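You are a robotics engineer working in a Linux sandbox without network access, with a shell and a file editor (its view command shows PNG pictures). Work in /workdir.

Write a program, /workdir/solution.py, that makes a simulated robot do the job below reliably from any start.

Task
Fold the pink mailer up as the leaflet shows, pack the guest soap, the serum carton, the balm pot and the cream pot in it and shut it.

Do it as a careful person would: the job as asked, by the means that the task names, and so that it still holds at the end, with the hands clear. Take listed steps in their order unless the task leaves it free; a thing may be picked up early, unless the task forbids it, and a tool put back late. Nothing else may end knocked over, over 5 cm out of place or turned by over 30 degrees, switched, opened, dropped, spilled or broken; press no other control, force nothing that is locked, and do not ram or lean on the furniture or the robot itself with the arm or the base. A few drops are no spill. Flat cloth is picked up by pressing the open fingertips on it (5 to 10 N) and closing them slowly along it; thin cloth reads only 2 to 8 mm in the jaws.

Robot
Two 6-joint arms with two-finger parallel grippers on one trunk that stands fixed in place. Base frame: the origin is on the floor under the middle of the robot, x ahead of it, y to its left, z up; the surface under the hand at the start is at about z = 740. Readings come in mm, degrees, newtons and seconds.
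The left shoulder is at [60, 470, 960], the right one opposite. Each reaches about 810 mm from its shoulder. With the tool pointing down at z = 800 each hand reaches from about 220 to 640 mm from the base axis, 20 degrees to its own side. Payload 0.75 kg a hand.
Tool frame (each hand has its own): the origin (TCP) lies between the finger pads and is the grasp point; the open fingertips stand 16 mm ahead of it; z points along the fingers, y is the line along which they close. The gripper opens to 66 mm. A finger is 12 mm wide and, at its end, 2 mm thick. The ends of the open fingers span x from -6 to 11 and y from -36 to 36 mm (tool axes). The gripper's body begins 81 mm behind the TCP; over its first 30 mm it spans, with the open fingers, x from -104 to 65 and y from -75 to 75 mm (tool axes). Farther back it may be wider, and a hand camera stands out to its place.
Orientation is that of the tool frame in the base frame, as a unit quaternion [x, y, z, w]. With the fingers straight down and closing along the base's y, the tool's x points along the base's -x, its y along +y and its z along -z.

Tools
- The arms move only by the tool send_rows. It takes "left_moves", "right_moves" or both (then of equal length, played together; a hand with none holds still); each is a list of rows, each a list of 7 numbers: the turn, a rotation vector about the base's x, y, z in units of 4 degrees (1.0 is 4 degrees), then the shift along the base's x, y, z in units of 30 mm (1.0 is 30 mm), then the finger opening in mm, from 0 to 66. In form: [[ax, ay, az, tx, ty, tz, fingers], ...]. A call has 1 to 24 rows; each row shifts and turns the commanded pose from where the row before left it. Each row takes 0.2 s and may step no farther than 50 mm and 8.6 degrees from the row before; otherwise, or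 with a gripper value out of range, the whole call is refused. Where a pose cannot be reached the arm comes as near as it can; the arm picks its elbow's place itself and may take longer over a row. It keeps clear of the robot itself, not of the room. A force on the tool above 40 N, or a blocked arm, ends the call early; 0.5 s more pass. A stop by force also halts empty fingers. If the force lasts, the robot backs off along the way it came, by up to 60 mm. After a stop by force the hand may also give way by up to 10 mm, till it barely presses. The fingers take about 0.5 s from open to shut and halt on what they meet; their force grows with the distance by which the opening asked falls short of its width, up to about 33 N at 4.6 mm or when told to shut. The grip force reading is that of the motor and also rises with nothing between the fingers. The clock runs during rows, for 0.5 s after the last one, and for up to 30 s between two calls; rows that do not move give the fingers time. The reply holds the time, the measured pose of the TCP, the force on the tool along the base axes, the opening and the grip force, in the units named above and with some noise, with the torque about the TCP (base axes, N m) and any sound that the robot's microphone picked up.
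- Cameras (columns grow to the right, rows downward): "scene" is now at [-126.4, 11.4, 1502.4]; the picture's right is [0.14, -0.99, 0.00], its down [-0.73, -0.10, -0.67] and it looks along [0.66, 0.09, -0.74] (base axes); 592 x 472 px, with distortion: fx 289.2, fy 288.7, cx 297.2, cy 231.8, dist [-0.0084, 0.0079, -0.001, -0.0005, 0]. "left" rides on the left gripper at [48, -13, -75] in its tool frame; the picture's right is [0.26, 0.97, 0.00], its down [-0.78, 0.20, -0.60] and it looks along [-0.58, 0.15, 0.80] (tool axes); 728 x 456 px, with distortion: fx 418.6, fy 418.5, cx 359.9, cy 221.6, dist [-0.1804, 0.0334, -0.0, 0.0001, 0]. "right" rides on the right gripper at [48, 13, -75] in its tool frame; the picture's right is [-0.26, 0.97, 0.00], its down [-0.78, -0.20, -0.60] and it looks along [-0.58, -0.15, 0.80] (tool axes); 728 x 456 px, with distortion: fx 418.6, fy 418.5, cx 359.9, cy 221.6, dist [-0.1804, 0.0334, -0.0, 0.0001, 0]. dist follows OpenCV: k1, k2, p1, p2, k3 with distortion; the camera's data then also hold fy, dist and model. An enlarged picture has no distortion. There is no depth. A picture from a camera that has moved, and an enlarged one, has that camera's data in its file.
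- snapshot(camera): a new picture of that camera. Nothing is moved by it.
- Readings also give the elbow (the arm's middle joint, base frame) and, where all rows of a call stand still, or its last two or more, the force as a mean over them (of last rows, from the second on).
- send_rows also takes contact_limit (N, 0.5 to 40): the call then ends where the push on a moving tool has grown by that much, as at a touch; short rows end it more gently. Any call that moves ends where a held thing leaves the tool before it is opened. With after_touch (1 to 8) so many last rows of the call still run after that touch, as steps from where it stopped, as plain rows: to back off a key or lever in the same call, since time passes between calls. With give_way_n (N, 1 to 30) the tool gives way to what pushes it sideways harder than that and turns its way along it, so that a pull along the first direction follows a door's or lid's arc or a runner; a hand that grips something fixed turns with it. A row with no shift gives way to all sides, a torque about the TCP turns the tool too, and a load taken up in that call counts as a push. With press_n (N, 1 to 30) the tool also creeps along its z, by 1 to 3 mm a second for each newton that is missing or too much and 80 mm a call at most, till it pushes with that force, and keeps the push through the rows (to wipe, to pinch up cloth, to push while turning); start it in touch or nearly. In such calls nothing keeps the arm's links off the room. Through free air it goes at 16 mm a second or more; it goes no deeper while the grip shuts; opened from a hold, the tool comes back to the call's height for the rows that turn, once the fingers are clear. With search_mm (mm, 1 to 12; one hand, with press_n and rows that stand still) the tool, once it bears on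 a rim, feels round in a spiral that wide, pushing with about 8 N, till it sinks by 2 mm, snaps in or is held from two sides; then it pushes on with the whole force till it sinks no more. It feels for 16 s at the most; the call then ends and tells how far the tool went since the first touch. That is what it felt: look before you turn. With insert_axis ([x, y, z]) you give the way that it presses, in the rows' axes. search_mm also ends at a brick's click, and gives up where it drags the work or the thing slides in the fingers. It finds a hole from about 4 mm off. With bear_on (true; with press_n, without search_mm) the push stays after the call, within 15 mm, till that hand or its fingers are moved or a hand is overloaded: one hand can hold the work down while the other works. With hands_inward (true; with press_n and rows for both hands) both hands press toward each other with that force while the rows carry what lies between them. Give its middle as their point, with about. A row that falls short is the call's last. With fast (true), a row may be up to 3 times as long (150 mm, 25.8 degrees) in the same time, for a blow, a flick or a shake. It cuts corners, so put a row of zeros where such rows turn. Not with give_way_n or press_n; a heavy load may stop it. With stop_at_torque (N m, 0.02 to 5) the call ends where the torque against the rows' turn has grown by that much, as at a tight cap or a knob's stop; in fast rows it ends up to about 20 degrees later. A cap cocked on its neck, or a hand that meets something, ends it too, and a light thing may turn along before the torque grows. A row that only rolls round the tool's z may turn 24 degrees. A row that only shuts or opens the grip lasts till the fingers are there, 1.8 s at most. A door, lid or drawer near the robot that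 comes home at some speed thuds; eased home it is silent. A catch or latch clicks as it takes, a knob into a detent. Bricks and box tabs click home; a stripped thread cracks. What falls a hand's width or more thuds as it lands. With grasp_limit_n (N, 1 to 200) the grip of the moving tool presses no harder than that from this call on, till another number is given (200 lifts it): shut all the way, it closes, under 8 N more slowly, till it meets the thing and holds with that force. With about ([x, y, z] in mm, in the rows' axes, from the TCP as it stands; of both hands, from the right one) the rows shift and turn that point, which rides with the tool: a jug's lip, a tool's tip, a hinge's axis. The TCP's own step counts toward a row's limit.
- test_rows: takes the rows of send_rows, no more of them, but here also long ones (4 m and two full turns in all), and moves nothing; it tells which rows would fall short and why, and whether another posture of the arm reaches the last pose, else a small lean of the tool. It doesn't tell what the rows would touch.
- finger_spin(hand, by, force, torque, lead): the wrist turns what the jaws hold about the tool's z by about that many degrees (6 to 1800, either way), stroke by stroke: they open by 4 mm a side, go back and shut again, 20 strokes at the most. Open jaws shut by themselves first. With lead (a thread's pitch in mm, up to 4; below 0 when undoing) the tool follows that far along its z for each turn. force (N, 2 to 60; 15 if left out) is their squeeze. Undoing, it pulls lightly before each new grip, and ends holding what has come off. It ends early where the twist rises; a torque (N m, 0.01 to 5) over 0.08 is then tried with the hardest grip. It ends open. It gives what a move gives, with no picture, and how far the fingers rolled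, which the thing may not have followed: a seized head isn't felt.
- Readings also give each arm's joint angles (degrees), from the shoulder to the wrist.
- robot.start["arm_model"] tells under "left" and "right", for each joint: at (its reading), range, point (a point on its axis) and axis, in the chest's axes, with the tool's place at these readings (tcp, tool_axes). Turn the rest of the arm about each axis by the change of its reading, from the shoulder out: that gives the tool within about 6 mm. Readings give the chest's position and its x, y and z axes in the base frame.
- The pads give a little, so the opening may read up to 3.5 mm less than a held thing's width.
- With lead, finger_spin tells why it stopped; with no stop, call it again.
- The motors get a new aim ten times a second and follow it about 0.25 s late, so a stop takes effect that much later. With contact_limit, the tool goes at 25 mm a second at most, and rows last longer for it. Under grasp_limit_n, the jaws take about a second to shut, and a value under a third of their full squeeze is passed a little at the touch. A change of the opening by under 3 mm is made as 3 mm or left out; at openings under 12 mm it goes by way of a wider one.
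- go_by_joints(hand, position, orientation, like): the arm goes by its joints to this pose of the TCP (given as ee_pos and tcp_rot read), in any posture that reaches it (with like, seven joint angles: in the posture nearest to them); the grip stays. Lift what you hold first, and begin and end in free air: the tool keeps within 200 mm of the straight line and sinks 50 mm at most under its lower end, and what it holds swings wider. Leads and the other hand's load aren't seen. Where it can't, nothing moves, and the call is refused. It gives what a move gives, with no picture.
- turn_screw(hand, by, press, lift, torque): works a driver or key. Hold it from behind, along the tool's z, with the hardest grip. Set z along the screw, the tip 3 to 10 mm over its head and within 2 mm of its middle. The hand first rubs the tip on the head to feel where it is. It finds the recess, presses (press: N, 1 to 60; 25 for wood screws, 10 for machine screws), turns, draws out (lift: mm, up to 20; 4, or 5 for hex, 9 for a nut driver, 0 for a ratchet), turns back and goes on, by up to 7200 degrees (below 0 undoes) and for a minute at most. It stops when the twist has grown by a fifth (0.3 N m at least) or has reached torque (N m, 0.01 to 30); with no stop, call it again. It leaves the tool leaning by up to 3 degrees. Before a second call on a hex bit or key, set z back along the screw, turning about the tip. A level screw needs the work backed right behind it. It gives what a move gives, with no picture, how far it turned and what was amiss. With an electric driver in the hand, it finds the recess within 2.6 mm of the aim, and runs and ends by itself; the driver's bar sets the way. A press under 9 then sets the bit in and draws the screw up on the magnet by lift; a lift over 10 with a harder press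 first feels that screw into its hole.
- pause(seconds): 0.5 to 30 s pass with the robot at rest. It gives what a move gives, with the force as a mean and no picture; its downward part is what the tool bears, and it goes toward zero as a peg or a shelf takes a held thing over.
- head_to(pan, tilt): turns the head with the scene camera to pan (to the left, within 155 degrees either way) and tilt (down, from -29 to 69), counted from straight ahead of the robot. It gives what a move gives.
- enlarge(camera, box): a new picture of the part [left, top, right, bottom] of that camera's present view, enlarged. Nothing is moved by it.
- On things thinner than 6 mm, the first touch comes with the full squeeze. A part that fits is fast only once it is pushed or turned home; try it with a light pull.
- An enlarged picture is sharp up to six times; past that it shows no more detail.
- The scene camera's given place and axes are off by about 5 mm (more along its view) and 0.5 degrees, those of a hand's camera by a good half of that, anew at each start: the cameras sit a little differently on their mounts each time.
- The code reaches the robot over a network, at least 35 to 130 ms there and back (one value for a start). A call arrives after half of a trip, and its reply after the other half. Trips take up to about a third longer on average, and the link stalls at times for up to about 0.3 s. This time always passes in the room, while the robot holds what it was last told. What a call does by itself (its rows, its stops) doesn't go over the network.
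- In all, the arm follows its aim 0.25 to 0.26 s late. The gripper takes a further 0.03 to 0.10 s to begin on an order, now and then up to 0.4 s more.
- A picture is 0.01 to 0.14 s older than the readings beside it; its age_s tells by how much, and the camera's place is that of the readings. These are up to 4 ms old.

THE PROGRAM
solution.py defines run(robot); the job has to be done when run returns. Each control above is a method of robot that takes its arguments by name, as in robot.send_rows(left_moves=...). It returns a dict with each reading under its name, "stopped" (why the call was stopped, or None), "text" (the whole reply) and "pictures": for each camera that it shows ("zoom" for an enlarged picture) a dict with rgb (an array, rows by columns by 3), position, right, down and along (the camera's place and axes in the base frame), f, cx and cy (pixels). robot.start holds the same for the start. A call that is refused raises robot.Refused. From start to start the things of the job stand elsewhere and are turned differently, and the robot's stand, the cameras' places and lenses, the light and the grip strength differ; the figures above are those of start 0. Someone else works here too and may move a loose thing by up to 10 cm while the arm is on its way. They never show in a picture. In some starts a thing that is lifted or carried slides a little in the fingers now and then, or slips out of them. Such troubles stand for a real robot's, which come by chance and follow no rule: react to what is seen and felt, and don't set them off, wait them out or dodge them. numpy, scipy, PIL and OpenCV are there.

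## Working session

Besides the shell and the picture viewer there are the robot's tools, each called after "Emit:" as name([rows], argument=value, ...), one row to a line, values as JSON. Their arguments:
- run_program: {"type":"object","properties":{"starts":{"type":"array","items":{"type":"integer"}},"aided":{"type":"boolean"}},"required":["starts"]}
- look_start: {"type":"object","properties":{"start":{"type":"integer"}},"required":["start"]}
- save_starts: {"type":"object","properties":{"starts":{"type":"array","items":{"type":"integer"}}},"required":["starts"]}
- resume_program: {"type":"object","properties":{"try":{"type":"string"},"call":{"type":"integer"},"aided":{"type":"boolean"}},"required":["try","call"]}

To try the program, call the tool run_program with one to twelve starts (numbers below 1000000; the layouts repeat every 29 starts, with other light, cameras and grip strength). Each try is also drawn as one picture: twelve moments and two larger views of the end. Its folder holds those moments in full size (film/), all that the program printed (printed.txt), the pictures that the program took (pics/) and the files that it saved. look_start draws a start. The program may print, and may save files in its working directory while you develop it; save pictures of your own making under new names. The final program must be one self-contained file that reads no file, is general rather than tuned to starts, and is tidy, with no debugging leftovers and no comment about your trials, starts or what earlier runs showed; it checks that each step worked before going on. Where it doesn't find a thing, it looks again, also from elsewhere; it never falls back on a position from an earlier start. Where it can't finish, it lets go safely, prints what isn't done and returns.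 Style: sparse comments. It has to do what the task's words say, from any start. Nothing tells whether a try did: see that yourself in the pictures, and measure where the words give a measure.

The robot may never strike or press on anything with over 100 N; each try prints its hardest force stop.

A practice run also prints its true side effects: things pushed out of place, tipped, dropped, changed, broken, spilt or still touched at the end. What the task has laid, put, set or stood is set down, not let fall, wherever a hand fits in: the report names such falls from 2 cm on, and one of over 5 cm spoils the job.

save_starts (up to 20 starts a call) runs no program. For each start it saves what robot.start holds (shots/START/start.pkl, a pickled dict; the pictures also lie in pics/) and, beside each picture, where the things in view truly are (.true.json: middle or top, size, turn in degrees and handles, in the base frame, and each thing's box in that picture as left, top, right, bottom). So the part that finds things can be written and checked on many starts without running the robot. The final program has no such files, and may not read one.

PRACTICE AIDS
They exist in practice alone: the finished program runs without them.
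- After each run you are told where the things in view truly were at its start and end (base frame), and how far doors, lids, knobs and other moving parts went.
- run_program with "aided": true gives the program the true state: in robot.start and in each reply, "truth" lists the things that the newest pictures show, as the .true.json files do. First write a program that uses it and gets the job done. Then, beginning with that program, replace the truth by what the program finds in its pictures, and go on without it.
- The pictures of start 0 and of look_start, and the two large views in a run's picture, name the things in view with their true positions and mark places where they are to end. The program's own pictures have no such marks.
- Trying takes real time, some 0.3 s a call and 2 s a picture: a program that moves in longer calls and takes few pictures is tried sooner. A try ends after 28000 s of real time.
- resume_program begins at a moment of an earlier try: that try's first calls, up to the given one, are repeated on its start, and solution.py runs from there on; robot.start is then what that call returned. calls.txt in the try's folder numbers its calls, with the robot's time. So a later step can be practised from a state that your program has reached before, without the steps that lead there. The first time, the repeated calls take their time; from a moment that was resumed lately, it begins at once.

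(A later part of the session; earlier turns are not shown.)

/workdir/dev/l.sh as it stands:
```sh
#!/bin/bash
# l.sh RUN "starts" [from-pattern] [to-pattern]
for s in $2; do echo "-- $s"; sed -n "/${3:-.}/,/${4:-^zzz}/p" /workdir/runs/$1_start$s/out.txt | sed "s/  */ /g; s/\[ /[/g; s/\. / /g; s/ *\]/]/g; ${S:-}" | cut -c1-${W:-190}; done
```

```bash
cd /workdir/dev && cat d_vis.py e_cal.py f_items.py
```

```text
# ---------------------------------------------------------------- seeing

NAMES = list(PANELS)
FLAPS = NAMES[1:]


def panel_edges():
    """Points along the panels' edges in the flat blank, their outward normals, their panels and which are creases."""
    found = []
    for i, (name, (parent, crease, out, outline)) in enumerate(PANELS.items()):
        outline = np.array(outline, float)
        hinges = [(c, o) for other, (p, c, o, _) in PANELS.items() if p and name in (p, other)]
        for a, b in zip(outline, np.roll(outline, -1, 0)):
            bent = any(abs((a - c) @ o) + abs((b - c) @ o) < .5 for c, o in hinges)
            n = unit(b - a)[::-1] * (1, -1)
            n *= np.sign(n @ (a + b - 2 * outline.mean(0)))
            count = int(np.linalg.norm(b - a) // (8 if bent else 4.5))
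            found += [(*(a + (b - a) * (k + .5) / count), CARD / 2, *n, 0, i, bent) for k in range(count)]
    found = np.array(found)
    return found[:, :3], found[:, 3:6], found[:, 6].astype(int), found[:, 7] > 0


def panel_masks():
    masks = np.zeros((len(NAMES), 512, 512), np.uint8)
    for mask, (_, _, _, outline) in zip(masks, PANELS.values()):
        cv2.fillPoly(mask, [np.round((np.array(outline) + 224) * 8).astype(np.int32)], 1, shift=3)
    return masks > 0


EDGE, NORMAL, OWNER, BENT = panel_edges()
MASKS = panel_masks()


def sample(image, uv):
    u = uv.reshape(len(uv), -1, 2).astype(np.float32)
    got = cv2.remap(image, u[..., 0], u[..., 1], cv2.INTER_LINEAR, borderMode=cv2.BORDER_CONSTANT)
    return got.reshape(uv.shape[:-1] + image.shape[2:])


def tone(rgb):
    """About 1 on the pink card, -1 on the blue mat and 0 on cut edges and on grey, dark, green or yellow things."""
    r, g, b = np.moveaxis(cv2.GaussianBlur(rgb.astype(np.float32), (0, 0), .7), 2, 0)
    p, yellow = (r - g) / (r + g + b + 30), (g - b) / (r + g + b + 30)
    card, mat = p[(p > .02) & (b > g) & (r > .85 * b) & (r > 120)], p[(b - r > .25 * b) & (g > r) & (b > g) & (b > 100)]
    high = np.percentile(card, 35) if len(card) > 200 else .06
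    low = np.percentile(mat, 60) if len(mat) > 200 else -.07
    lit = np.clip((r / np.percentile(r, 92) - .36) / .14, 0, 1)
    return (np.clip((2 * p - high - low) / (high - low), -1, 1.3 * lit) * np.clip(2 - yellow / .02, 0, 1)).astype(np.float32)


class View:
    """A picture with its lens and the pose of its camera."""

    def __init__(self, picture):
        self.rgb = np.asarray(picture['rgb'])
        self.tone = tone(self.rgb)
        self.size = vec(*self.rgb.shape[1::-1])
        self.focal = vec(picture['f'], picture.get('fy', picture['f']))
        self.centre = vec(picture['cx'], picture['cy'])
        self.dist = None if picture.get('dist') is None else np.array(picture['dist'], float)
        self.t = vec(*picture['position'])
        self.R = Rotation.from_matrix(np.stack([picture[k] for k in ('right', 'down', 'along')], 1)).as_matrix()

    def project(self, P, moved=np.zeros(6)):
        """moved: a further turn of the camera about its own axes, and a shift."""
        V = (P - self.t - moved[3:]) @ self.R @ rv(moved[:3])
        xy = V[..., :2] / np.maximum(V[..., 2:], 5)
        if self.dist is not None:
            k1, k2, p1, p2, k3 = self.dist
            x, y = xy[..., 0], xy[..., 1]
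            r = np.minimum(x * x + y * y, 2.5)
            s = 1 + r * (k1 + r * (k2 + r * k3))
            xy = np.stack([x * s + 2 * p1 * x * y + p2 * (r + 2 * x * x),
                           y * s + p1 * (r + 2 * y * y) + 2 * p2 * x * y], -1)
        return self.centre + self.focal * xy

    def ground(self, uv, z):
        """The point at this height that a pixel shows."""
        K = vec((self.focal[0], 0, self.centre[0]), (0, self.focal[1], self.centre[1]), (0, 0, 1))
        ray = self.R @ np.r_[cv2.undistortPoints(vec([uv]), K, self.dist)[0, 0], 1]
        return self.t + ray * (z - self.t[2]) / ray[2]

    def scale(self, P):
        """Pixels to a millimetre at P."""
        return self.focal[0] / ((P - self.t) @ self.R[:, 2])

    def box(self, points, margin):
        """The part of the picture that shows the points and so many millimetres round them."""
        uv = self.project(points)
        low, high = uv.min(0), uv.max(0)
        half = np.clip(((high - low + 2 * margin * self.scale(points.mean(0))) / self.size).max(), 1 / 6, 1) * self.size / 2
        low = np.clip((low + high) / 2 - half, 0, self.size - 2 * half)
        return [*low, *(low + 2 * half)]


class Fit:
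    """Matches the mailer's cut edges to a picture.

    Its state: a correction of the camera (6), the mailer's place (3), its backward tilt and the flaps' angles."""

    def __init__(self, view, place, angles):
        self.view = view
        self.guess = np.r_[np.zeros(6), place, 0, [angles[name] for name in FLAPS]]
        self.x = self.guess.copy()
        self.scale = view.scale(frame(place)[1])
        self.width = max(2.5, 3.2 * self.scale)

    def frames(self, x):
        M, origin = frame(x[6:9])
        origin, M = origin + M @ (np.eye(3) - rx(-x[9])) @ vec(0, 56.5 * np.sign(x[9]), 0), M @ rx(-x[9])
        R, t = map(np.array, zip(*fold(dict(zip(FLAPS, x[10:]))).values()))
        return M @ R, origin + t @ M.T

    def edges(self, x):
        """The edge points that should show: their flat places, panels, pixels, normals and which lie before card."""
        R, t = self.frames(x)
        eye = self.view.t + x[3:6]
        P, N = np.einsum('nij,nj->ni', R[OWNER], EDGE) + t[OWNER], np.einsum('nij,nj->ni', R[OWNER], NORMAL)
        ray = (eye - P) / np.linalg.norm(eye - P, axis=1)[:, None]
        cut, face = (ray * N).sum(1), (ray * R[OWNER, :, 2]).sum(1)
        start, way = (P + 3.5 * N - t[:, None]) @ R, ray @ R
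        far = (CARD / 2 - start[..., 2]) / np.where(np.abs(way[..., 2]) < 1e-3, 1e-3, way[..., 2])
        cell = np.clip(start[..., :2] + far[..., None] * way[..., :2] + 224.5, 0, 511).astype(int)
        hit = MASKS[np.arange(len(NAMES))[:, None], cell[..., 1], cell[..., 0]] & (np.arange(len(NAMES))[:, None] != OWNER)
        backed = hit.any(0)
        flat = EDGE + np.outer(np.sign(face) * (cut < 0), CARD / 2 * UP) + .4 * NORMAL
        cut = (cut > .4) & ~BENT
        P = np.einsum('nij,nj->ni', R[OWNER], flat) + t[OWNER]
        uv = self.view.project(P, x[:6])
        along = self.view.project(P + np.cross(R[OWNER, :, 2], N), x[:6]) - uv
        n = along[:, ::-1] * (1, -1) / (np.linalg.norm(along, axis=1)[:, None] + 1e-9)
        n *= np.sign(((self.view.project(P + N, x[:6]) - uv) * n).sum(1))[:, None]
        keep = ~(hit & (far > -4)).any(0) & (~backed | cut) & np.all((uv > 3) & (uv < self.view.size - 4), 1)
        return flat[keep], OWNER[keep], uv[keep], n[keep], backed[keep], cut[keep]

    def probe(self, x, reach):
        """For each edge point: how far off along its normal the picture has the edge, and whether it shows or lacks it."""
        flat, owner, uv, n, backed, cut = self.edges(x)
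        if not len(uv):
            return flat, owner, uv, n, np.zeros(0), np.zeros(0, bool), np.zeros(0, bool)
        w, half = int(round(2 * self.width)), int(np.ceil(2 * reach * self.scale))
        s = np.arange(-half - 2 * w, half + 2 * w + 1) / 2
        v = sample(self.view.tone, uv[:, None] + s[:, None] * n[:, None])
        inner, middle, outer = v[:, :-2 * w], v[:, w:-w], v[:, 2 * w:]
        soft = cv2.blur(v, (w + 1 | 1, 1))
        step = (soft[:, w // 2:-2 * w + w // 2] - soft[:, w + w // 2:-w + w // 2]) * (outer < -.55) * ((inner > .3) | cut[:, None] & (inner > -.3))
        valley = 2.5 * (np.minimum(inner, outer) - middle) * (np.minimum(inner, outer) > .5) * cut[:, None]
        response, s = np.maximum(step, valley), s[w:-w]
        best = (response * (np.abs(s) <= half / 2) * (1 - .3 * np.abs(s) / half)).argmax(1)
        peak = response[np.arange(len(uv)), best]
        weight = np.maximum(response - .6 * peak[:, None], 0) * (np.abs(s - s[best, None]) <= w / 2)
        shown = peak > .6
        near = v[:, half + w:half + 3 * w + 1]
        lacking = ~shown & ((near.min(1) > .5) | (near.max(1) < -.55))
        return flat, owner, uv, n, (weight * s).sum(1) / (weight.sum(1) + 1e-9), shown, lacking

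    def tally(self, x, reach=2):
        """How many edge points of each panel the picture shows, and how many it lacks."""
        _, owner, _, _, _, shown, lacking = self.probe(x, reach)
        return np.bincount(owner[shown], minlength=len(NAMES)), np.bincount(owner[lacking], minlength=len(NAMES))

    def score(self, x, reach=2):
        shown, lacking = self.tally(x, reach)
        return shown.sum() - lacking.sum()

    def refine(self, spread, reaches):
        """Least squares, from coarse to fine; spread is how far each part of the state may be off the guess."""
        free = np.flatnonzero(spread)
        self.info = np.diag(1 / spread[free] ** 2)
        for reach in reaches:
            flat, owner, uv, n, off, shown, _ = self.probe(self.x, reach)
            if shown.sum() < 12:
                break
            flat, owner, uv, n, off = flat[shown], owner[shown], uv[shown], n[shown], off[shown] / self.scale

            def moved(x):
                R, t = self.frames(x)
                P = np.einsum('nij,nj->ni', R[owner], flat) + t[owner]
                return ((self.view.project(P, x[:6]) - uv) * n).sum(1) / self.scale

            J = np.stack([moved(self.x + .1 * np.eye(len(self.x))[i]) / .1 for i in free], 1)
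            noise, change = max(1, reach / 3), np.zeros(len(free))
            for tolerance in (reach, reach / 2, reach / 4, reach / 4):
                weight = 1 / (1 + ((off - J @ change) / max(tolerance, .6)) ** 2) ** 2 / noise ** 2
                self.info = J.T @ (weight[:, None] * J) + np.diag(1 / spread[free] ** 2)
                change = np.linalg.solve(self.info, J.T @ (weight * off) + (self.guess - self.x)[free] / spread[free] ** 2)
            self.x[free] += change
        self.spread = np.zeros(len(self.x))
        self.spread[free] = np.sqrt(np.diag(np.linalg.inv(self.info)))

    def scan(self, name):
        """Tries a flap at all angles; tells whether another one suits the picture clearly better."""
        i = 10 + FLAPS.index(name)
        trials = np.tile(self.x, (100, 1))
        trials[:, i] = np.linspace(-50, 150, 100) if name not in ('back', 'lid') else self.x[i] + np.linspace(-60, 60, 100)
        scores = np.array([self.score(x, 3) for x in trials]) - np.abs(trials[:, i] - self.x[i]) / 12
        if scores.max() < self.score(self.x, 3) + 4:
            return False
        self.x[i] = self.guess[i] = trials[scores.argmax(), i]
        return True

    def search(self, turn, span):
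        """Looks for the silhouette within span millimetres and turn degrees of the guess."""
        cell, half = 4, int(span + 380) // 4
        grid = cell * np.stack(np.meshgrid(*[np.arange(-half, half + 1.)] * 2), -1) + self.x[6:8]
        ground = sample(self.view.tone, self.view.project(np.dstack([grid, np.full(grid.shape[:2], TABLE)])))
        ground = np.sign(ground) * np.clip(2 * np.abs(ground) - .7, 0, 1)
        found = []
        for yaw in self.x[8] + np.arange(-turn, turn + 1, 3):
            shape = np.zeros((191, 191), np.float32)
            for R, t, name in zip(*self.frames(np.r_[self.x[:8], yaw, self.x[9:]]), NAMES):
                ray = np.c_[PANELS[name][3], np.full(len(PANELS[name][3]), CARD)] @ R.T + t - self.view.t
                shadow = self.view.t[:2] + ray[:, :2] * (TABLE - self.view.t[2]) / ray[:, 2:]
                cv2.fillPoly(shape, [np.round(((shadow - self.x[6:8]) / cell + 95) * 8).astype(np.int32)], 1, shift=3)
            ring = cv2.dilate(shape, np.ones((9, 9), np.uint8)) - shape
            _, best, _, at = cv2.minMaxLoc(cv2.matchTemplate(ground, shape - ring, cv2.TM_CCORR))
            found.append((best, *(self.x[6:8] + cell * (vec(*at) + 95 - half)), yaw))
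        self.x[6:9] = self.guess[6:9] = max(found)[1:]

    def follow(self, doubt, tilt):
        """Fits place and angles, starting from what was expected; tells whether the mailer is there."""
        spread = np.r_[np.zeros(6), 15, 15, 6, tilt, [doubt[name] for name in FLAPS]]
        self.refine(spread, (12, 8, 5, 3, 2))
        untried = {name for name in FLAPS if doubt[name]}
        for _ in range(4):
            shown, lacking = self.tally(self.x)
            wrong = [name for name, s, l in zip(NAMES, shown, lacking) if l >= 4 and l > .5 * s]
            wrong += [PANELS[name][0] for name in wrong]
            if shown.sum() < lacking.sum():
                break
            for name in [name for name in FLAPS if name in wrong and name in untried]:
                untried.remove(name)
                if self.scan(name):
                    break
            else:
                break
            self.refine(spread, (5, 3, 2))
        shown, lacking = self.tally(self.x)
        return shown.sum() >= 25 and shown.sum() > 3 * lacking.sum()


def corners(place, angles):
    M, origin = frame(place)
    return origin + np.vstack([np.c_[PANELS[name][3], np.zeros(len(PANELS[name][3]))] @ R.T + t
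                               for name, (R, t) in fold(angles).items()]) @ M.T


class Eye:
    """The scene camera. The head stays where it is put, so that one correction of its pose serves throughout."""

    def __init__(self, body):
        self.body = body
        body.call('head_to', pan=0, tilt=52)
        self.whole = View(body.look('scene'))

    def view(self, points, margin):
        view = View(self.body.look('scene', self.whole.box(points, margin)))
        view.R, view.t = self.whole.R, self.whole.t
        return view

    def align(self, place):
        """Corrects the pose by the flat blank, whose place is known; tells whether it was seen there."""
        fit = Fit(self.view(corners(place, {}), 45), place, dict.fromkeys(FLAPS, 0))
        fit.search(3, 32)
        fit.x[3:5] = place[:2] - fit.x[6:8]
        fit.x[6:9] = fit.guess[6:9] = place
        fit.refine(np.r_[.6, .6, .6, 7, 7, 7, np.zeros(20)], (14, 10, 6, 4, 2, 2))
        shown, lacking = fit.tally(fit.x)
        if shown.sum() < 100 or lacking.sum() > .15 * shown.sum():
            return False
        self.whole.R, self.whole.t = self.whole.R @ rv(fit.x[:3]), self.whole.t + fit.x[3:6]
        return True


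def camera_over_blank(view, place):
    """The camera's pose in the frame of the flat blank and the weight of that finding; None if it isn't seen."""
    fit = Fit(view, place, dict.fromkeys(FLAPS, 0))
    fit.search(12, 90)
    fit.refine(np.r_[5, 5, 5, 30, 30, 30, np.zeros(20)], (16, 12, 8, 5, 3, 2, 2))
    shown, lacking = fit.tally(fit.x)
    if shown.sum() < 80 or lacking.sum() > .3 * shown.sum():
        return None
    M, origin = frame(fit.x[6:9])
    axes = np.eye(6)
    axes[3:, 3:] = M
    return (view.t + fit.x[3:6] - origin) @ M, M.T @ view.R @ rv(fit.x[:3]), axes.T @ fit.info @ axes


# ---------------------------------------------------------------- calibration

def hand_camera(side, q, given, offset, base, mount):
    """True pose of a hand's camera from its given pose."""
    (p0, R0), (p1, R1) = fk(side, q), fk(side, q + offset)
    turn = R1 @ R0.T
    return p1 + base + turn @ (given[0] - p0) + R1 @ mount[:3], turn @ given[1] @ rv(mount[3:])


def fit_arms(shots, guess):
    """Both arms' joint offsets, base shifts and camera mounts, and the blank's place, from views of the blank."""
    spread = np.tile(vec(1.5, .3, .4, 3, 1.5, 3, 4, 4, 1.2, 3, 3, 3, .3, .3, .3), 2)
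    floor = np.diag(vec(.06, .06, .06, .35, .35, .35) ** 2)
    weights = [np.linalg.cholesky(np.linalg.inv(.25 * np.linalg.inv(shot[3][2]) + floor)).T for shot in shots]

    def errors(x):
        return {side: np.split(part, (6, 9)) for side, part in zip(SIDE, (x[:15], x[15:30]))}

    def misfit(x):
        (M, origin), out = frame(x[30:]), [x[:30] / spread]
        for (side, q, given, (t, R, _)), weight in zip(shots, weights):
            tc, Rc = hand_camera(side, q, given, *errors(x)[side])
            out.append(weight @ np.r_[logr(R.T @ M.T @ Rc), (tc - origin) @ M - t])
        return np.concatenate(out)

    x = np.r_[np.zeros(30), guess]
    for loss in ('soft_l1', 'cauchy'):
        x = least_squares(misfit, x, loss=loss, f_scale=2.5).x
    return errors(x), x[30:], np.sqrt(np.mean(misfit(x)[30:].reshape(-1, 6) ** 2, 1))


HAND_POINTS = np.array([[0, 35, 16], [0, -35, 16], [-110, 22, -90], [-110, -22, -90], [-85, 0, -135], [66, 13, -85],
                        [66, -13, -85], [20, 75, -75], [-20, 75, -75], [20, -75, -75], [-20, -75, -75],
                        [0, 30, -200], [0, -30, -200]], float)
PARK = {s: Pose(vec(330, 450 * k, 1060), DOWN, 66) for s, k in SIDE.items()}


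def survey_poses(side, place):
    """Varied postures whose camera shows the blank."""
    M, origin, k = rz(place[2]), vec(place[0], place[1], TABLE), SIDE[side]
    eye, sight = vec(49, -13 * k, -75), unit([-.45, .13 * k, .9])
    rng, found = np.random.default_rng(0), []
    for _ in range(6000):
        R = rz(rng.uniform(-180, 180)) @ ry(rng.uniform(0, 55)) @ rz(rng.uniform(-180, 180)) @ DOWN
        if (R @ sight)[2] > -.7:
            continue
        p = origin + M @ vec(0, 35, 0) - R @ (sight * rng.uniform(280, 350) + eye)
        q, B = ik(side, p, R), p + HAND_POINTS @ R.T
        if q is None or slack(q) < 12 or q[4] < 25 or abs(q[3]) > 70 or abs(q[5]) > 130 or B[:, 2].min() < 860:
            continue
        if np.any((B[:, 0] < 220) & (B[:, 2] < 900)) or np.any((B[:, 0] > 430) & (B[:, 1] > 20) & (B[:, 2] < 1050)):
            continue
        found.append((q, Pose(p, R, 66)))
        if len(found) == 150:
            break
    Q = np.array([q for q, _ in found]) * vec(1, 1, 1, 1.5, 1.5, .7)
    chosen = [int(np.linalg.norm(Q - Q.mean(0), axis=1).argmin())]
    while len(chosen) < min(7, len(found)):
        chosen.append(int(np.linalg.norm(Q[:, None] - Q[chosen], axis=2).min(1).argmax()))
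    return [found[i][1] for i in sorted(chosen, key=lambda i: Q[i, 5] * k)]


def calibrate(body, place):
    """Finds both arms' errors and the blank's true place from the hand cameras; None if the views disagree."""
    shots = []
    for side, arm in body.arms.items():
        for pose in survey_poses(side, place):
            body.swing({side: pose})
            view = View(body.look(side))
            found = camera_over_blank(view, place)
            if found:
                shots.append((side, arm.q.copy(), (view.t, view.R), found))
        body.swing({side: PARK[side]})
    if len({shot[0] for shot in shots}) < 2:
        return None
    errors, place, misfit = fit_arms(shots, place)
    note('cal', misfit, *[np.concatenate(e) for e in errors.values()])
    if any(sum(shot[0] == side and m < 2.5 for shot, m in zip(shots, misfit)) < 5 for side in SIDE):
        return None
    for side, arm in body.arms.items():
        arm.offset, arm.base, arm.mount = errors[side]
        arm.goal = Pose(*arm.pose(arm.target), 66)
    return place


# ---------------------------------------------------------------- the things to pack

BOARD = TABLE + 8
# name: length, width, height, depth of its coloured part, hue
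ITEMS = {'guest soap': (58, 38, 20, 20, 33), 'serum carton': (62, 22, 22, 22, 173),
         'balm pot': (40, 40, 18, 8, 55), 'cream pot': (38, 38, 22, 9, 270)}


def footprint(name, place):
    length, width = ITEMS[name][:2]
    if length > width:
        rim = vec((1, 1), (1, -1), (-1, -1), (-1, 1))
    else:
        rim = np.c_[cosd(np.arange(0, 360, 15)), sind(np.arange(0, 360, 15))]
    return place[:2] + rim * (length / 2, width / 2) @ rz(place[2])[:2, :2].T


def likeness(rgb, hue):
    """1 on a thing's colour, about 0 on glare and in the dark, -1 elsewhere."""
    rgb = cv2.GaussianBlur(rgb.astype(np.float32), (0, 0), .8) / 255
    high, low = rgb.max(2), rgb.min(2)
    grey = rgb[(high - low < .28 * high) & (high > .15) & (high < .6)]
    if len(grey) > 500:
        rgb /= np.median(grey / grey.mean(1)[:, None], 0)
    h, s, v = np.moveaxis(cv2.cvtColor(rgb, cv2.COLOR_RGB2HSV), 2, 0)
    match = np.clip((15 + 4 * (hue > 100) - np.abs(wrap(h - hue))) / 6, 0, 1) * np.clip((s - .12) / .12, 0, 1) * (v > .2)
    dark, glare = np.clip((.36 - v) / .08, 0, 1), np.clip((v - .7) / .1, 0, 1) * np.clip((.25 - s) / .1, 0, 1)
    return (match - (1 - match) * (1 - dark - 1.3 * glare)).astype(np.float32)


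def find_item(view, name, floor, near=None):
    """x, y and yaw of a thing that stands at this height, and how well its outline fits; None if it isn't seen."""
    length, width, height, depth, hue = ITEMS[name]
    like = likeness(view.rgb, hue)
    sums = {k: np.pad(np.cumsum(image, 1), ((0, 0), (1, 0))) for k, image in ((1, like), (-1, np.maximum(like - .3, 0)))}

    def inside(place, image, grown=0):
        rim = footprint(name, place)
        rim += grown * (rim - place[:2]) / np.linalg.norm(rim - place[:2], axis=1)[:, None]
        uv = view.project(np.vstack([np.c_[rim, np.full(len(rim), floor + height - d)] for d in (0, depth)]))
        a = cv2.convexHull(uv.astype(np.float32))[:, 0]
        b, rows = np.roll(a, -1, 0), np.arange(len(like))[:, None]
        crossing = (a[:, 1] <= rows) != (b[:, 1] <= rows)
        x = a[:, 0] + (rows - a[:, 1]) * (b - a)[:, 0] / np.where(crossing, (b - a)[:, 1], 1)
        x = np.clip(x + .5, 0, like.shape[1])[crossing].astype(np.float32).reshape(-1, 2)
        if not len(x):
            return 0, 1
        ends = sample(image, np.dstack([np.sort(x, 1), np.broadcast_to(rows, crossing.shape)[crossing].reshape(-1, 2)]))
        return (ends[:, 1] - ends[:, 0]).sum(), cv2.contourArea(a)

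    found = []
    count, _, stats, centres = cv2.connectedComponentsWithStats(
        cv2.morphologyEx((like > .5).astype(np.uint8), cv2.MORPH_CLOSE, np.ones((3, 3))))
    for i in 1 + np.argsort(-stats[1:, 4])[:6]:
        P = view.ground(centres[i], floor + height - depth / 3)
        if not 150 < P[0] < 660 or not -340 < P[1] < 620 or near is not None and np.linalg.norm(P[:2] - near[:2]) > 45 \
                or stats[i, 4] < .1 * length * width * view.scale(P) ** 2:
            continue
        moves = np.vstack([np.zeros(3), np.eye(3), -np.eye(3)]) * (1, 1, 2 * (length > width))
        place = max((vec(*P[:2], a) for a in range(0, 180, 12)), key=lambda p: inside(p, sums[1])[0])
        for step in (6, 6, 6, 3, 3, 3, 3, 1.5, 1.5, 1.5, 1.5, .7, .7, .7, .7, .3, .3, .3):
            place = max(place + step * moves, key=lambda p: inside(p, sums[1])[0])
        (score, area), spill = inside(place, sums[1]), inside(place, sums[-1], 9)[0] - inside(place, sums[-1], 2)[0]
        found.append((place, (score - spill) / area))
    return max((f for f in found if f[1] > .15), key=lambda f: f[1], default=None)
```

```bash
cd /workdir/dev && cat opt.py off.py t2.py mont.py; ./l.sh 067 "1" "== cal"
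```

```text
# offline: fast clearance of hands against panels, each other, plate, table, reach
from off import *
from scipy.optimize import differential_evolution
def _edges(o):
    h=cv2.convexHull(np.array(o,np.float32))[:,0].astype(float); d=np.roll(h,-1,0)-h; n=np.c_[d[:,1],-d[:,0]]; n/=np.linalg.norm(n,axis=1)[:,None]
    if ((h.mean(0)-h[0])@n[0])>0: n=-n
    return n,(n*h).sum(1)
EDG={n:_edges(p[3]) for n,p in PANELS.items()}
_HP={}
def hp(side,gap):
    k=(side,round(gap/2)*2)
    if k not in _HP:
        d=handpts(side,k[1]); F=d.pop('finger'); d={n:(v if n!='motor' else v[::3]) for n,v in d.items()}
        d['f+']=F[F[:,1]>=0]; d['f-']=F[F[:,1]<=0]
        _HP[k]=(np.vstack(list(d.values())),np.concatenate([[n]*len(v) for n,v in d.items()]))
    return _HP[k]
def boxes(side,gap):
    c=-13*SIDE[side]; g=gap/2
    return np.array([[-20,20,-75,75,-97,-73],[-32,32,-35,35,-215,-97],[-110,-62,-22,22,-133,-87],[-62,-20,-15,15,-125,-100],[25,66,c-12,c+12,-98,-76],
      [-27,27,-g-26,g+26,-73,-35],[-19,19,-g-20,g+20,-35,-10],[-11,11,-g-11,g+11,-10,16]],float)
def clear(poses,place,angles,skip=(),fm=6):
    """dict of margins (mm); skip: panels that fingers may touch"""
    M,O=frame(place); F=fold(angles); out={}; W={}
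    for s,p in poses.items():
        P,L=hp(s,p.gap); P=p.p+P@p.R.T; q=ik(s,p.p,p.R); w=np.linalg.norm(p.p-HAND*p.R[:,2]-shoulder(s))
        out[s[0]+'W']=(604-w)*.7
        if q is not None:
            out[s[0]+'slack']=slack(q); out[s[0]+'q5']=abs(q[4])*1.2
            _,_,J,A=chain(s,q); E,Wr=J[2],J[3]; a=unit(np.cross(A[3],UP)); b=np.cross(A[3],a)
            u=np.arange(0,360,60.)[:,None]; fo=(Wr+(E-Wr)*np.linspace(0,1,16)[:,None,None]+28*(cosd(u)*a+sind(u)*b)).reshape(-1,3)
            P=np.vstack([P,fo]); L=np.r_[L,['fore']*len(fo)]
        W[s]=P; fin=(L=='f+')|(L=='f-')
        out[s[0]+'plate']=np.maximum(P[:,0]-170,P[:,2]-850).min()*.8; out[s[0]+'table']=P[~fin,2].min()-TABLE
        Q=(P-O)@M
        for n,(R,t) in F.items():
            V=(Q-t)@R; d=np.maximum(np.abs(V[:,2]-1.4)-1.4,(V[:,:2]@EDG[n][0].T-EDG[n][1]).max(1))
            flat=np.abs(R[2,2])>.995 and (R@vec(*PANELS[n][3][0],0)+t)[2]<8
            if n in skip or s[0]+':'+n in skip or flat: d=np.where(fin,99,d)
            else: d=d+fm*fin
            i=d.argmin(); out[f'{s[0]}.{L[i]}/{n}']=d[i]
    if len(W)==2:
        d=[]
        for s in W:
            o=poses[OTHER[s]]; V=(W[s]-o.p)@o.R; B=boxes(OTHER[s],o.gap)
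            d.append(np.maximum(B[:,None,0::2]-V,V-B[:,None,1::2]).max(2).min())
        out['hands']=min(d)
    return out
def worst(seq,place,n=6):
    S={}
    for i,(poses,angles,skip) in enumerate(seq):
        for k,v in clear(poses,place,angles,skip).items():
            if k not in S or v<S[k][0]: S[k]=(v,i)
    return sorted((v,k,i) for k,(v,i) in S.items())[:n]
def show(seq,place,n=7): return ' '.join(f'{k}={v:.0f}@{i}' for v,k,i in worst(seq,place,n))
_F=[None]
def _cost(x):
    f,place,pen=_F[0]
    try: w=worst(f(x),place,3)
    except Exception: return 99
    return -min(w[0][0],25)-.1*min(w[2][0],30)+(pen(x) if pen else 0)
def best(f,bounds,place,pen=None,it=25,pop=8,seed=0):
    import multiprocessing as mp
    _F[0]=(f,place,pen)
    with mp.Pool() as pool: r=differential_evolution(_cost,bounds,maxiter=it,popsize=pop,seed=seed,polish=False,workers=pool.map,updating='deferred',tol=0)
    print(r.x.round(0),show(f(r.x),place)); return r.x
def job_at(place,**angles):
    j=Job(None); j.place=vec(*place); j.angles.update({k.replace('_',' '):v for k,v in angles.items()}); return j
class _Stub(Body):
    """records the poses of a step, without a robot"""
    def __init__(self,goals):
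        self.log=[]; self.arms={}; self.reply={'text':''}
        for s in SIDE:
            a=Arm.__new__(Arm); a.side=s; a.goal=goals.get(s,PARK[s]); a.offset=np.zeros(6); a.miss=lambda:np.zeros(3); self.arms[s]=a
    def play(self,tracks,**o):
        for i in range(max(len(t) for t in tracks.values())):
            for s,t in tracks.items(): self.arms[s].goal=t[min(i,len(t)-1)]
            self.log.append({s:a.goal for s,a in self.arms.items()})
    def swing(self,g):
        for s,p in g.items(): self.arms[s].goal=p
    def settle(self,*a,**k): pass
def record(job,fn,side,every=3,**goals):
    job.body=_Stub(goals); job.locate=job.watch=lambda *a,**k:None; fn(); return [l[side] for l in job.body.log][::every]

def arm(seq,side,place):
    S={}
    for i,p in enumerate(seq):
        for k,v in clear({side:p},place,{},list(PANELS)).items():
            if '/' not in k and (k not in S or v<S[k][0]): S[k]=(v,i)
    return ' '.join(f'{k}={v:.0f}@{i}' for k,(v,i) in S.items())
BOX=dict(front=89,back=89,**{s+'_'+n:90 for s in SIDE for n in('front_ear','back_ear','outer','top','inner')})
# offline design checks
import glob
exec(''.join(open(f).read() for f in sorted(glob.glob('/workdir/dev/[a-y]_*.py')))); note=ck=lambda *a,**k:None
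from scipy.spatial import cKDTree
np.set_printoptions(precision=1,suppress=True,linewidth=170)
def boxpts(x,y,z,st=7):
    g=[np.linspace(a,b,max(2,int(abs(b-a)/st)+1)) for a,b in (x,y,z)]
    P=np.stack(np.meshgrid(*g,indexing='ij'),-1); m=np.ones(P.shape[:3],bool); m[1:-1,1:-1,1:-1]=False
    return P[m]
def handpts(side,gap):
    parts={}
    F=[]
    for z in np.arange(16,-73,-4.):
        o=np.interp(-z,[-16,0,20,35,50,73],[2,7.5,17,23,26,26]); i=np.interp(-z,[-16,0,20,72],[0,.5,3,7]); w=np.interp(-z,[-16,50,73],[5.5,27,20])
        for s in(1,-1): F+=[[x,s*(gap/2+y),z] for x in np.linspace(-w,w,5) for y in (i,o)]
    parts['finger']=np.array(F)
    parts['rail']=boxpts((-20,20),(-75,75),(-73,-97)); parts['motor']=boxpts((-32,32),(-35,35),(-97,-215))
    parts['d405']=np.vstack([boxpts((-110,-62),(-22,22),(-87,-133)),boxpts((-62,-20),(-15,15),(-100,-125))])
    c=-13*SIDE[side]; parts['cube']=boxpts((25,66),(c-12,c+12),(-76,-98))
    return parts
def cloud(side,pose):
    parts={k:pose.p+v@pose.R.T for k,v in handpts(side,pose.gap).items()}
    q=ik(side,pose.p,pose.R)
    if q is not None:
        _,_,P,A=chain(side,q); E,W=P[2],P[3]; a=unit(np.cross(A[3],UP)); b=np.cross(A[3],a)
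        parts['fore']=np.array([W+(E-W)*t+28*(cosd(u)*a+sind(u)*b) for t in np.linspace(0,1,30) for u in range(0,360,45)])
    return q,parts
def panelpts(place,angles,st=3):
    M,O=frame(place); out={}
    for n,(R,t) in fold(angles).items():
        poly=np.array(PANELS[n][3],np.float32); lo,hi=poly.min(0),poly.max(0)
        G=[(x,y,1.4) for x in np.linspace(lo[0],hi[0],int((hi[0]-lo[0])/st)+2) for y in np.linspace(lo[1],hi[1],int((hi[1]-lo[1])/st)+2) if cv2.pointPolygonTest(poly,(float(x),float(y)),True)>-.2]
        out[n]=O+(np.array(G)@R.T+t)@M.T
    return out
def check(tag,poses,place=None,angles=None,near=8):
    msg=[];C={}
    for s,p in poses.items():
        q,parts=cloud(s,p); C[s]=parts; allp=np.vstack(list(parts.values()))
        W=np.linalg.norm(p.p-HAND*p.R[:,2]-shoulder(s))
        plate=np.hypot(np.maximum(allp[:,0]-170,0),np.maximum(allp[:,2]-850,0)).min()
        low=min(v[:,2].min() for k,v in parts.items() if k!='finger')-TABLE
        msg.append(f"{s[0]}: W{W:.0f} q{None if q is None else q[3:].round(0)} plate{plate:.0f}"+(f" low{low:.0f}" if low<40 else ''))
        if angles is not None:
            for n,P in panelpts(place,angles).items():
                T=cKDTree(P)
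                for k,v in parts.items():
                    d=T.query(v)[0].min()-1.4
                    if d<near: msg.append(f"{k}/{n}:{d:.0f}")
    if len(C)==2:
        best=min((cKDTree(a).query(b)[0].min(),k,l) for k,a in C['left'].items() for l,b in C['right'].items())
        msg.append(f"hands {best[0]:.0f} {best[1]}/{best[2]}")
    print(tag,'|',' '.join(msg))
from opt import *
import sys
for side in SIDE:
  k=SIDE[side]; place=vec(362,-137,-92); name=side+' back ear'
  def f(x,walls=(87,)):
    seq=[]
    for w in walls:
      j=job_at(place,front=87,back=w,left_front_ear=-34,right_front_ear=-34,left_back_ear=-22,right_back_ear=-22)
      for a in (-40,-15,10,35,60,90,120,145,163):
        t=np.clip((a-20)/140,0,1); A={'back':w+np.interp(a,(-22,-7,60,120,163),(0,5,3,-8,62-w)),name:a}
        R=tool((-k*(x[3]+x[4]*t),x[5]+x[6]*t),90+k*(x[7]+x[8]*t))
        seq.append(({side:j.against(name,-k*(90+x[0]+x[1]*t),x[2],R,0,**A)},{**j.angles,**A},[name]))
    return seq
  print(side,'now',show(f([42,-6,86,42-4*k,-11,-6,-20,32,0]),place))
  x=best(f,[(36,48),(-10,0),(76,98),(25,62),(-30,5),(-25,5),(-30,10),(-10,70),(-30,30)],place,it=30,pop=7)
  print('   65:',show(f(x,(65,)),place))
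import cv2, numpy as np, sys, glob, os
def mont(files,out,cols=3,w=592):
    ims=[]
    for f in files:
        im=cv2.imread(f); h=int(w*0.8)
        s=min(w/im.shape[1],h/im.shape[0]); im=cv2.resize(im,None,fx=s,fy=s,interpolation=cv2.INTER_AREA if s<1 else cv2.INTER_CUBIC)
        c=np.zeros((h,w,3),np.uint8); c[:im.shape[0],:im.shape[1]]=im[:h,:w]
        cv2.putText(c,os.path.basename(f)[:-4],(4,18),0,0.6,(0,0,255),2); ims.append(c)
    while len(ims)%cols: ims.append(np.zeros_like(ims[0]))
    cv2.imwrite(out,np.vstack([np.hstack(ims[i:i+cols]) for i in range(0,len(ims),cols)]))
if __name__=='__main__':
    d=sorted(glob.glob('/workdir/runs/%s*'%sys.argv[1]))[-1]
    cols=int(sys.argv[2]); w=int(sys.argv[3]); fs=[]
    for p in sys.argv[4:]: fs+=sorted(glob.glob(f'{d}/pics/{p}.png')+glob.glob(f'{d}/{p}.png'))
    print(len(fs)); mont(fs,'/workdir/tmp/m.png',cols,w)
-- 1
== cal call 60 t 106.5
69 arrange [384 -111 -118] e[-1.7 1.2 -0] 230-2 
 found 3.5
77 hold [384 -111 -118] e[-1.8 1.1 -0] 197-2 l:m[0 0 0]F[3 7 21]g0
 flick hooked l:m[-1 0 0]F[0 -4 15]g0 r:m[-1 0 1]F[4 7 4]g63
87 expect [383 -110 -119] e[-1.7 0.9 -0.1] 268-2 bk=2/3 lid=1 l:m[-1 -1 0]F[1 3 24]g0
 found 0.9
95 hold [384 -109 -119] e[-1.6 0.9 -0] 260-3 r:m[-1 -1 0]F[-5 0 19]g0
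 flick hooked l:m[0 1 2]F[-3 -17 0]g65 r:m[-1 -1 0]F[-2 12 19]g0
105 expect [384 -109 -119] e[-1.8 1 0] 215-1 fr=4/5 r:m[0 -1 0]F[-2 -2 15]g0
 flick hooked l:m[-1 1 1]F[1 -12 -1]g64 r:m[-1 -1 0]F[-1 12 22]g0
116 expect [384 -109 -119] e[-1.8 1.1 0] 198-1 fr=13/13 r:m[0 -1 0]F[0 -2 15]g0
129 expect [386 -111 -119] e[-1.5 1.1 -0.1] 247-0 fr=88/88 LfrE=-34/-34 RfrE=-34/-34 r:m[0 0 0]F[-1 -2 16]g0
== front call 130 t 212.3
 found 4.7
137 hold [387 -113 -119] e[-1.4 0.9 0] 314-0 l:m[2 3 0]F[2 8 19]g0
 fold_back 130 l:m[1 1 0]F[1 -1 20]g0 r:m[2 -5 -3]F[-1 1 2]g50
 fold_back slid l:m[1 1 0]F[1 -5 18]g0 r:m[-5 -21 5]F[4 0 10]g0
 fold_back top l:m[1 1 0]F[1 -3 16]g0 r:m[-5 -14 10]F[-1 7 29]g0
150 expect [378 -109 -122] e[-1.9 1.2 -0] 377-4 bk=86/87 lid=2/0 LbkE=-22/-22 RbkE=-22/-22 l:m[2 0 0]F[1 4 23]g0 r:m[0 1 -2]F[-4 3 -1]g50
153 raise_walls [378 -109 -122] e[-2 1.1 0.1] 400-5 fr=86/86 bk=86 
== walls call 153 t 256.9
164 turn_ears_in [360 -135 -91] e[-2 1.2 -0] 391-3 
 found 0.6
171 hold [363 -134 -91] e[-1.4 0.5 -0] 306-2 r:m[1 1 0]F[-4 2 17]g0
 fold_ear top l:m[-27 35 0]F[-14 1 4]g0 r:m[17 10 0]F[7 7 23]g0
177 expect [365 -142 -94] e[-1.3 1 0.2] 283-4 bk=87/87 LbkE=31/31 Lwing=21/29 r:m[8 1 0]F[3 -1 22]g0
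 fold_ear top l:m[6 -8 0]F[-5 0 0]g0 r:m[7 2 0]F[4 -5 22]g0
184 expect [365 -141 -94] e[-1.4 0.9 0.1] 266-3 fr=80/80 LfrE=90/90 Lwing=22/29 r:m[7 2 0]F[3 -1 29]g0
 found 0.0
194 hold [366 -139 -94] e[-1.8 1.3 0] 301-2 l:m[-1 -1 0]F[8 4 19]g0
 fold_ear top l:m[-1 -1 0]F[4 5 24]g0 r:m[2 1 0]F[1 -1 1]g0
202 expect [366 -139 -94] e[-1.5 1.1 -0.1] 302-1 bk=65/65 RbkE=78/78 l:m[-1 -1 0]F[1 0 20]g0 r:m[1 3 -1]F[0 3 -2]g0
 fold_ear top l:m[-1 -1 0]F[-2 -3 18]g0 r:m[-1 -5 -1]F[1 -1 2]g0
211 expect [366 -139 -94] e[-1.5 1.2 -0.1] 272-1 fr=70/70 RfrE=84/83 l:m[-1 -1 0]F[6 3 21]g0
 stand top l:m[-1 -1 0]F[3 3 20]g0 r:m[0 0 0]F[1 -4 1]g0
218 expect [366 -139 -94] e[-1.4 1 0] 263-1 fr=88/88 l:m[-1 -1 0]F[-3 -4 20]g0 r:m[-1 1 2]F[-1 0 -1]g0
 stand top l:m[-1 0 0]F[-5 -4 20]g0 r:m[0 3 2]F[0 5 1]g0
225 expect [367 -139 -93] e[-1.3 0.8 0.1] 286-1 bk=88/88 l:m[-1 0 0]F[-4 -2 19]g0
228 turn_ears_in [367 -140 -93] e[-1.9 1.3 -0.1] 340-1 fr=88 bk=87 LfrE=90/90 LbkE=32/31 RfrE=83 RbkE=78/78 
== ears call 228 t 398.9
```

```bash
cd /workdir/dev && ls -t old | head -20; for f in $(ls -t old/*.py | head -9); do echo "#### $f"; cat $f | cut -c1-260; done | head -150
```

```text
z_dev_v1.py
e_cal_v1.py
d_vis_v1.py
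e28.py
t12.py
e27.py
t11.py
e26.py
t10.py
e25.py
e24.py
t9.py
e23.py
e22.py
t8.py
t7.py
e21.py
e20.py
e19.py
e18.py
#### old/z_dev_v1.py

import pickle, os, glob
np.set_printoptions(precision=2, suppress=True, linewidth=170)
_out=open('out.txt','a')
def note(*a): print(*a,file=_out,flush=True)
_call=Body.call; CALLS=[0]; LOG=[]
def _logged(self,name,**k):
    r=_call(self,name,**k); CALLS[0]+=1
    for l in r.get('text','').split('\n'):
        if 'ound' in l or 'click' in l or 'stopped' in l: note(CALLS[0],'>>',l[:170])
    return r
Body.call=_logged
def checkpoint(body,tag,**extra):
    pickle.dump(dict(arms={s:{**{k:v for k,v in a.__dict__.items() if k!='lens'},'goal':a.goal.__dict__} for s,a in body.arms.items()},calls=CALLS[0],**extra),open(f'ck_{tag}.pkl','wb')); note('== checkpoint',tag,'call',CALLS[0])
def restore(robot,run,tag):
    d=pickle.load(open(glob.glob(f'/workdir/runs/{run}*/ck_{tag}.pkl')[0],'rb'))
    body=Body.__new__(Body); body.robot=robot; body.reply=robot.start; body.arms={}
    for s,v in d['arms'].items():
        a=Arm.__new__(Arm); a.__dict__.update(v); a.goal=Pose(**v['goal']); body.arms[s]=a
    CALLS[0]=d['calls']; return body,d
def thing(r,name):
    for t in r.get('truth') or []:
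        if t['name']==name: return t
def angles(r):
    o=[f"{t['name'][12:].replace('left ','L').replace('right ','R').replace(' wall','').replace(' ','')}={t['now']:.{int(abs(t['now'])<5)}f}" for t in r.get('truth') or [] if 'now' in t and abs(t['now'])>=0.5]
    m=thing(r,'pink mailer')
    return ' '.join(o)+(f" | {m['centre']} {m['yaw']} t{m['tilt']}" if m else '')
SC=[]
def peek(body,place,tag,radius=150,at=(0,0,30)):
    if not SC: SC.append(View(body.look('scene')))
    r=body.call('enlarge',camera='scene',box=[int(v) for v in SC[0].box(vec(place[0],place[1],TABLE)+rz(place[2])@vec(*at),radius)])
    M=rz(place[2])
    note(CALLS[0],tag,angles(r),*[f"{s[0]}: miss{(a.miss()@M).round(1)} F{(a.felt@M).round(0)} g{a.gap:.0f}" for s,a in body.arms.items() if a.pose()[0][2]<980])
    im=r['pictures']['zoom']['rgb'][:,:,::-1].copy(); os.makedirs('v',exist_ok=True); cv2.imwrite(f'v/{CALLS[0]:03d}_{tag.replace(" ","_")}.png',im)
    return r
def begin(robot):
    body=Body(robot); m=thing(robot.start,'pink mailer')
    for s in SIDE: body.home(s,PARK[s])
    place=calibrate(body,vec(m['centre'][0],m['centre'][1],m['yaw']))
    checkpoint(body,'cal',place=place); return body,place
def hpeek(body,place,side,tag,P=None,radius=25):
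    a=body.arms[side]; M=rz(place[2]); O=vec(place[0],place[1],TABLE)
    if P is None: r=body.call('snapshot',camera=side); im=r['pictures'][side]['rgb']
    else:
        if not hasattr(a,'lens'): a.lens=View(body.look(side)); a.lens.rel=((a.lens.t-a.read_pose[0])@a.read_pose[1],a.read_pose[1].T@a.lens.R)
        a.lens.t,a.lens.R=a.lens.rel
        r=body.call('enlarge',camera=side,box=[int(v) for v in a.lens.box(vec(*P),radius)]); im=r['pictures']['zoom']['rgb']
    p,R=a.pose()
    note(CALLS[0],tag,angles(r),f"P{((p+R@vec(*(P if P is not None else (0,0,16.5)))-O)@M).round(1)} miss{(a.miss()@M).round(1)} F{(a.felt@M).round(0)} g{a.gap:.1f}")
    os.makedirs('v',exist_ok=True); cv2.imwrite(f'v/{CALLS[0]:03d}_{tag.replace(" ","_")}.png',im[:,:,::-1].copy())
    return r
def short(n): return n[12:].replace('wall top','top').replace(' wall','').replace('lid wing','wing').replace(' flap','')
def true_place(r,angles=None):
    m=thing(r,'pink mailer')
    if not m: return None
    A=dict(angles or {}); T={short(t['name']):t for t in r['truth'] if 'now' in t}; A.update({n:t['now'] for n,t in T.items()})
    F=fold(A); P=[(0,0)]; Q=[m['centre'][:2]]
    for n,t in T.items():
        o=np.array(PANELS[n][3]); c=vec(*(o.min(0)+o.max(0))/2,1.4); P.append((F[n][0]@c+F[n][1])[:2]); Q.append(t['centre'][:2])
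    P,Q=np.array(P),np.array(Q)
    if len(P)<4: return vec(*m['centre'][:2],m['yaw'])
    return least_squares(lambda x:(x[:2]+P@rz(x[2])[:2,:2].T-Q).ravel(),vec(*m['centre'][:2],m['yaw']),loss='cauchy',f_scale=.6).x
def _locate(self,tag='loc',radius=190,at=(0,20,40)):
    r=peek(self.body,self.place,tag,radius,at)
    for t in r.get('truth') or []:
        if 'now' in t: self.angles[short(t['name'])]=t['now']
    p=true_place(r,self.angles)
    if p is not None: self.place=p+getattr(self,'delta',0)
    return r
Job.locate=_locate
def ck(job,tag): checkpoint(job.body,tag,place=job.place,job={k:v for k,v in job.__dict__.items() if k not in('body','scene','watch')})
def rejob(robot,run,tag):
    body,d=restore(robot,run,tag); job=Job(body,d['place']); job.__dict__.update(d.get('job',{})); return job

def prepare(robot):
    body=Body(robot); job=Job(body,true_place(robot.start))
    for s in SIDE: body.home(s,PARK[s])
    job.locate('start'); job.arrange(WORK,25); body.swing(PARK); job.locate()
    p=calibrate(body,job.place); job.delta=p-job.place; job.place=p; note('delta',job.delta); job.arrange(WORK,7); body.swing(PARK); job.locate(); ck(job,'work'); return job
def torques(body,side):
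    a=body.arms[side]; p,R,P,A=chain(side,a.q); T=np.cross(A,p-P)@a.felt/1000+A@vec(*body.reply[side+'_torque'])
    qc=ik(side,*a.command,like=a.q); w=gravity(side,a.q); push=np.cross(A,p-P)@a.goal.force/1000
    note('    tau',-T[:5].round(2),'e',(qc-a.q)[:5].round(2),'push',push[:5].round(2),'way',a.way[:5].round(0),'dq',(a.q-getattr(a,'last',a.q))[:5].round(1)); a.last=a.q.copy()

def look(job,tag,*panels,radius=190,at=(0,20,40)):
    """truth of given panels by narrow zooms; ? marks a stale angle"""
    r=job.locate(tag,radius,at); seen={short(t['name']) for t in r['truth'] if 'now' in t}
    for n in panels:
        if n not in seen:
            o=np.array(PANELS[n][3]); c=job.on(n,*(o.min(0)+o.max(0))/2)[0]
            r2=job.body.call('enlarge',camera='scene',box=[int(v) for v in SC[0].box(frame(job.place)[1]+rz(job.place[2])@c,45)])
            for t in r2.get('truth') or []:
                if 'now' in t: job.angles[short(t['name'])]=t['now']; seen.add(short(t['name']))
    if any(n not in seen for n in panels):
        for s in SIDE:
            if job.body.arms[s].pose()[0][2]<980:
                for t in job.body.call('snapshot',camera=s).get('truth') or []:
                    if 'now' in t: job.angles[short(t['name'])]=t['now']; seen.add(short(t['name']))
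    note('     ',*[f"{n}={job.angles[n]}{'' if n in seen else '?'}" for n in panels])
def _watch(self,side,tag):
    look(self,tag,side+' outer',side+' top',side+' inner',radius=110,at=(-SIDE[side]*85,0,45))
Job.watch=_watch

def _find(self,name):
    for cam in ('scene','left'):
        t=thing(self.body.call('enlarge',camera='scene',box=[120,200,290,335]) if cam=='scene' else self.body.call('snapshot',camera=cam),name)
        if t: return vec(*t['centre'][:2],t['foot_top_z'][0]),t['yaw']
Job.find=_find
def items(job,tag):
    r=peek(job.body,job.place,tag,120,(0,0,20)); M,O=frame(job.place-getattr(job,'delta',0))
    note('   ',*[f"{n[:5]}{((vec(*t['centre'])-O)@M).round().astype(int).tolist()}y{wrap(t['yaw']-job.place[2],180):.0f}t{t['tilt']}" for n in ITEMS for t in [thing(r,n)] if t])
#### old/e_cal_v1.py


def hand_camera(side, q, offset, mount, given):
    """True pose of a hand's camera from its given pose."""
    (p0, R0), (p1, R1) = fk(side, q), fk(side, q + offset)
    turn = R1 @ R0.T
    return p1 + turn @ (given[0] - p0) + R1 @ mount[:3], turn @ given[1] @ rv(mount[3:])


def fit_arms(shots, guess):
    """Joint offsets and camera mounts of both arms and the blank's x, y and yaw, from views of the blank."""
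    spread = np.tile(vec(1.5, .3, .4, 3, 1.5, 3, 3, 3, 3, .3, .3, .3), 2)
    first = {'left': 0, 'right': 12}

    def misfit(x):
        origin, M = vec(x[24], x[25], TABLE), rz(x[26])
        out = [x[:24] / spread]
        for side, q, given, (t, R, weight) in shots:
            k = first[side]
            tc, Rc = hand_camera(side, q, x[k:k + 6], x[k + 6:k + 12], given)
            out.append(weight @ np.r_[logr(R.T @ M.T @ Rc), (tc - origin) @ M - t])
        return np.concatenate(out)

    floor = np.diag(vec(.06, .06, .06, .35, .35, .35) ** 2)
    shots = [(s, q, g, (t, R, np.linalg.cholesky(np.linalg.inv(.25 * np.linalg.inv(info) + floor)).T))
             for s, q, g, (t, R, info) in shots]
    fit = least_squares(misfit, np.r_[np.zeros(24), guess], loss='soft_l1', f_scale=2)
    return {s: fit.x[k:k + 12] for s, k in first.items()}, fit.x[24:], np.sqrt(np.mean(fit.fun[24:] ** 2))


HAND_POINTS = np.array([[0, 35, 16], [0, -35, 16], [-110, 22, -90], [-110, -22, -90], [-85, 0, -135], [66, 13, -85],
                        [66, -13, -85], [20, 75, -75], [-20, 75, -75], [20, -75, -75], [-20, -75, -75],
                        [0, 30, -200], [0, -30, -200]], float)
PARK = {s: Pose(vec(330, 450 * k, 1060), DOWN, 66) for s, k in SIDE.items()}


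def survey_poses(side, place):
```

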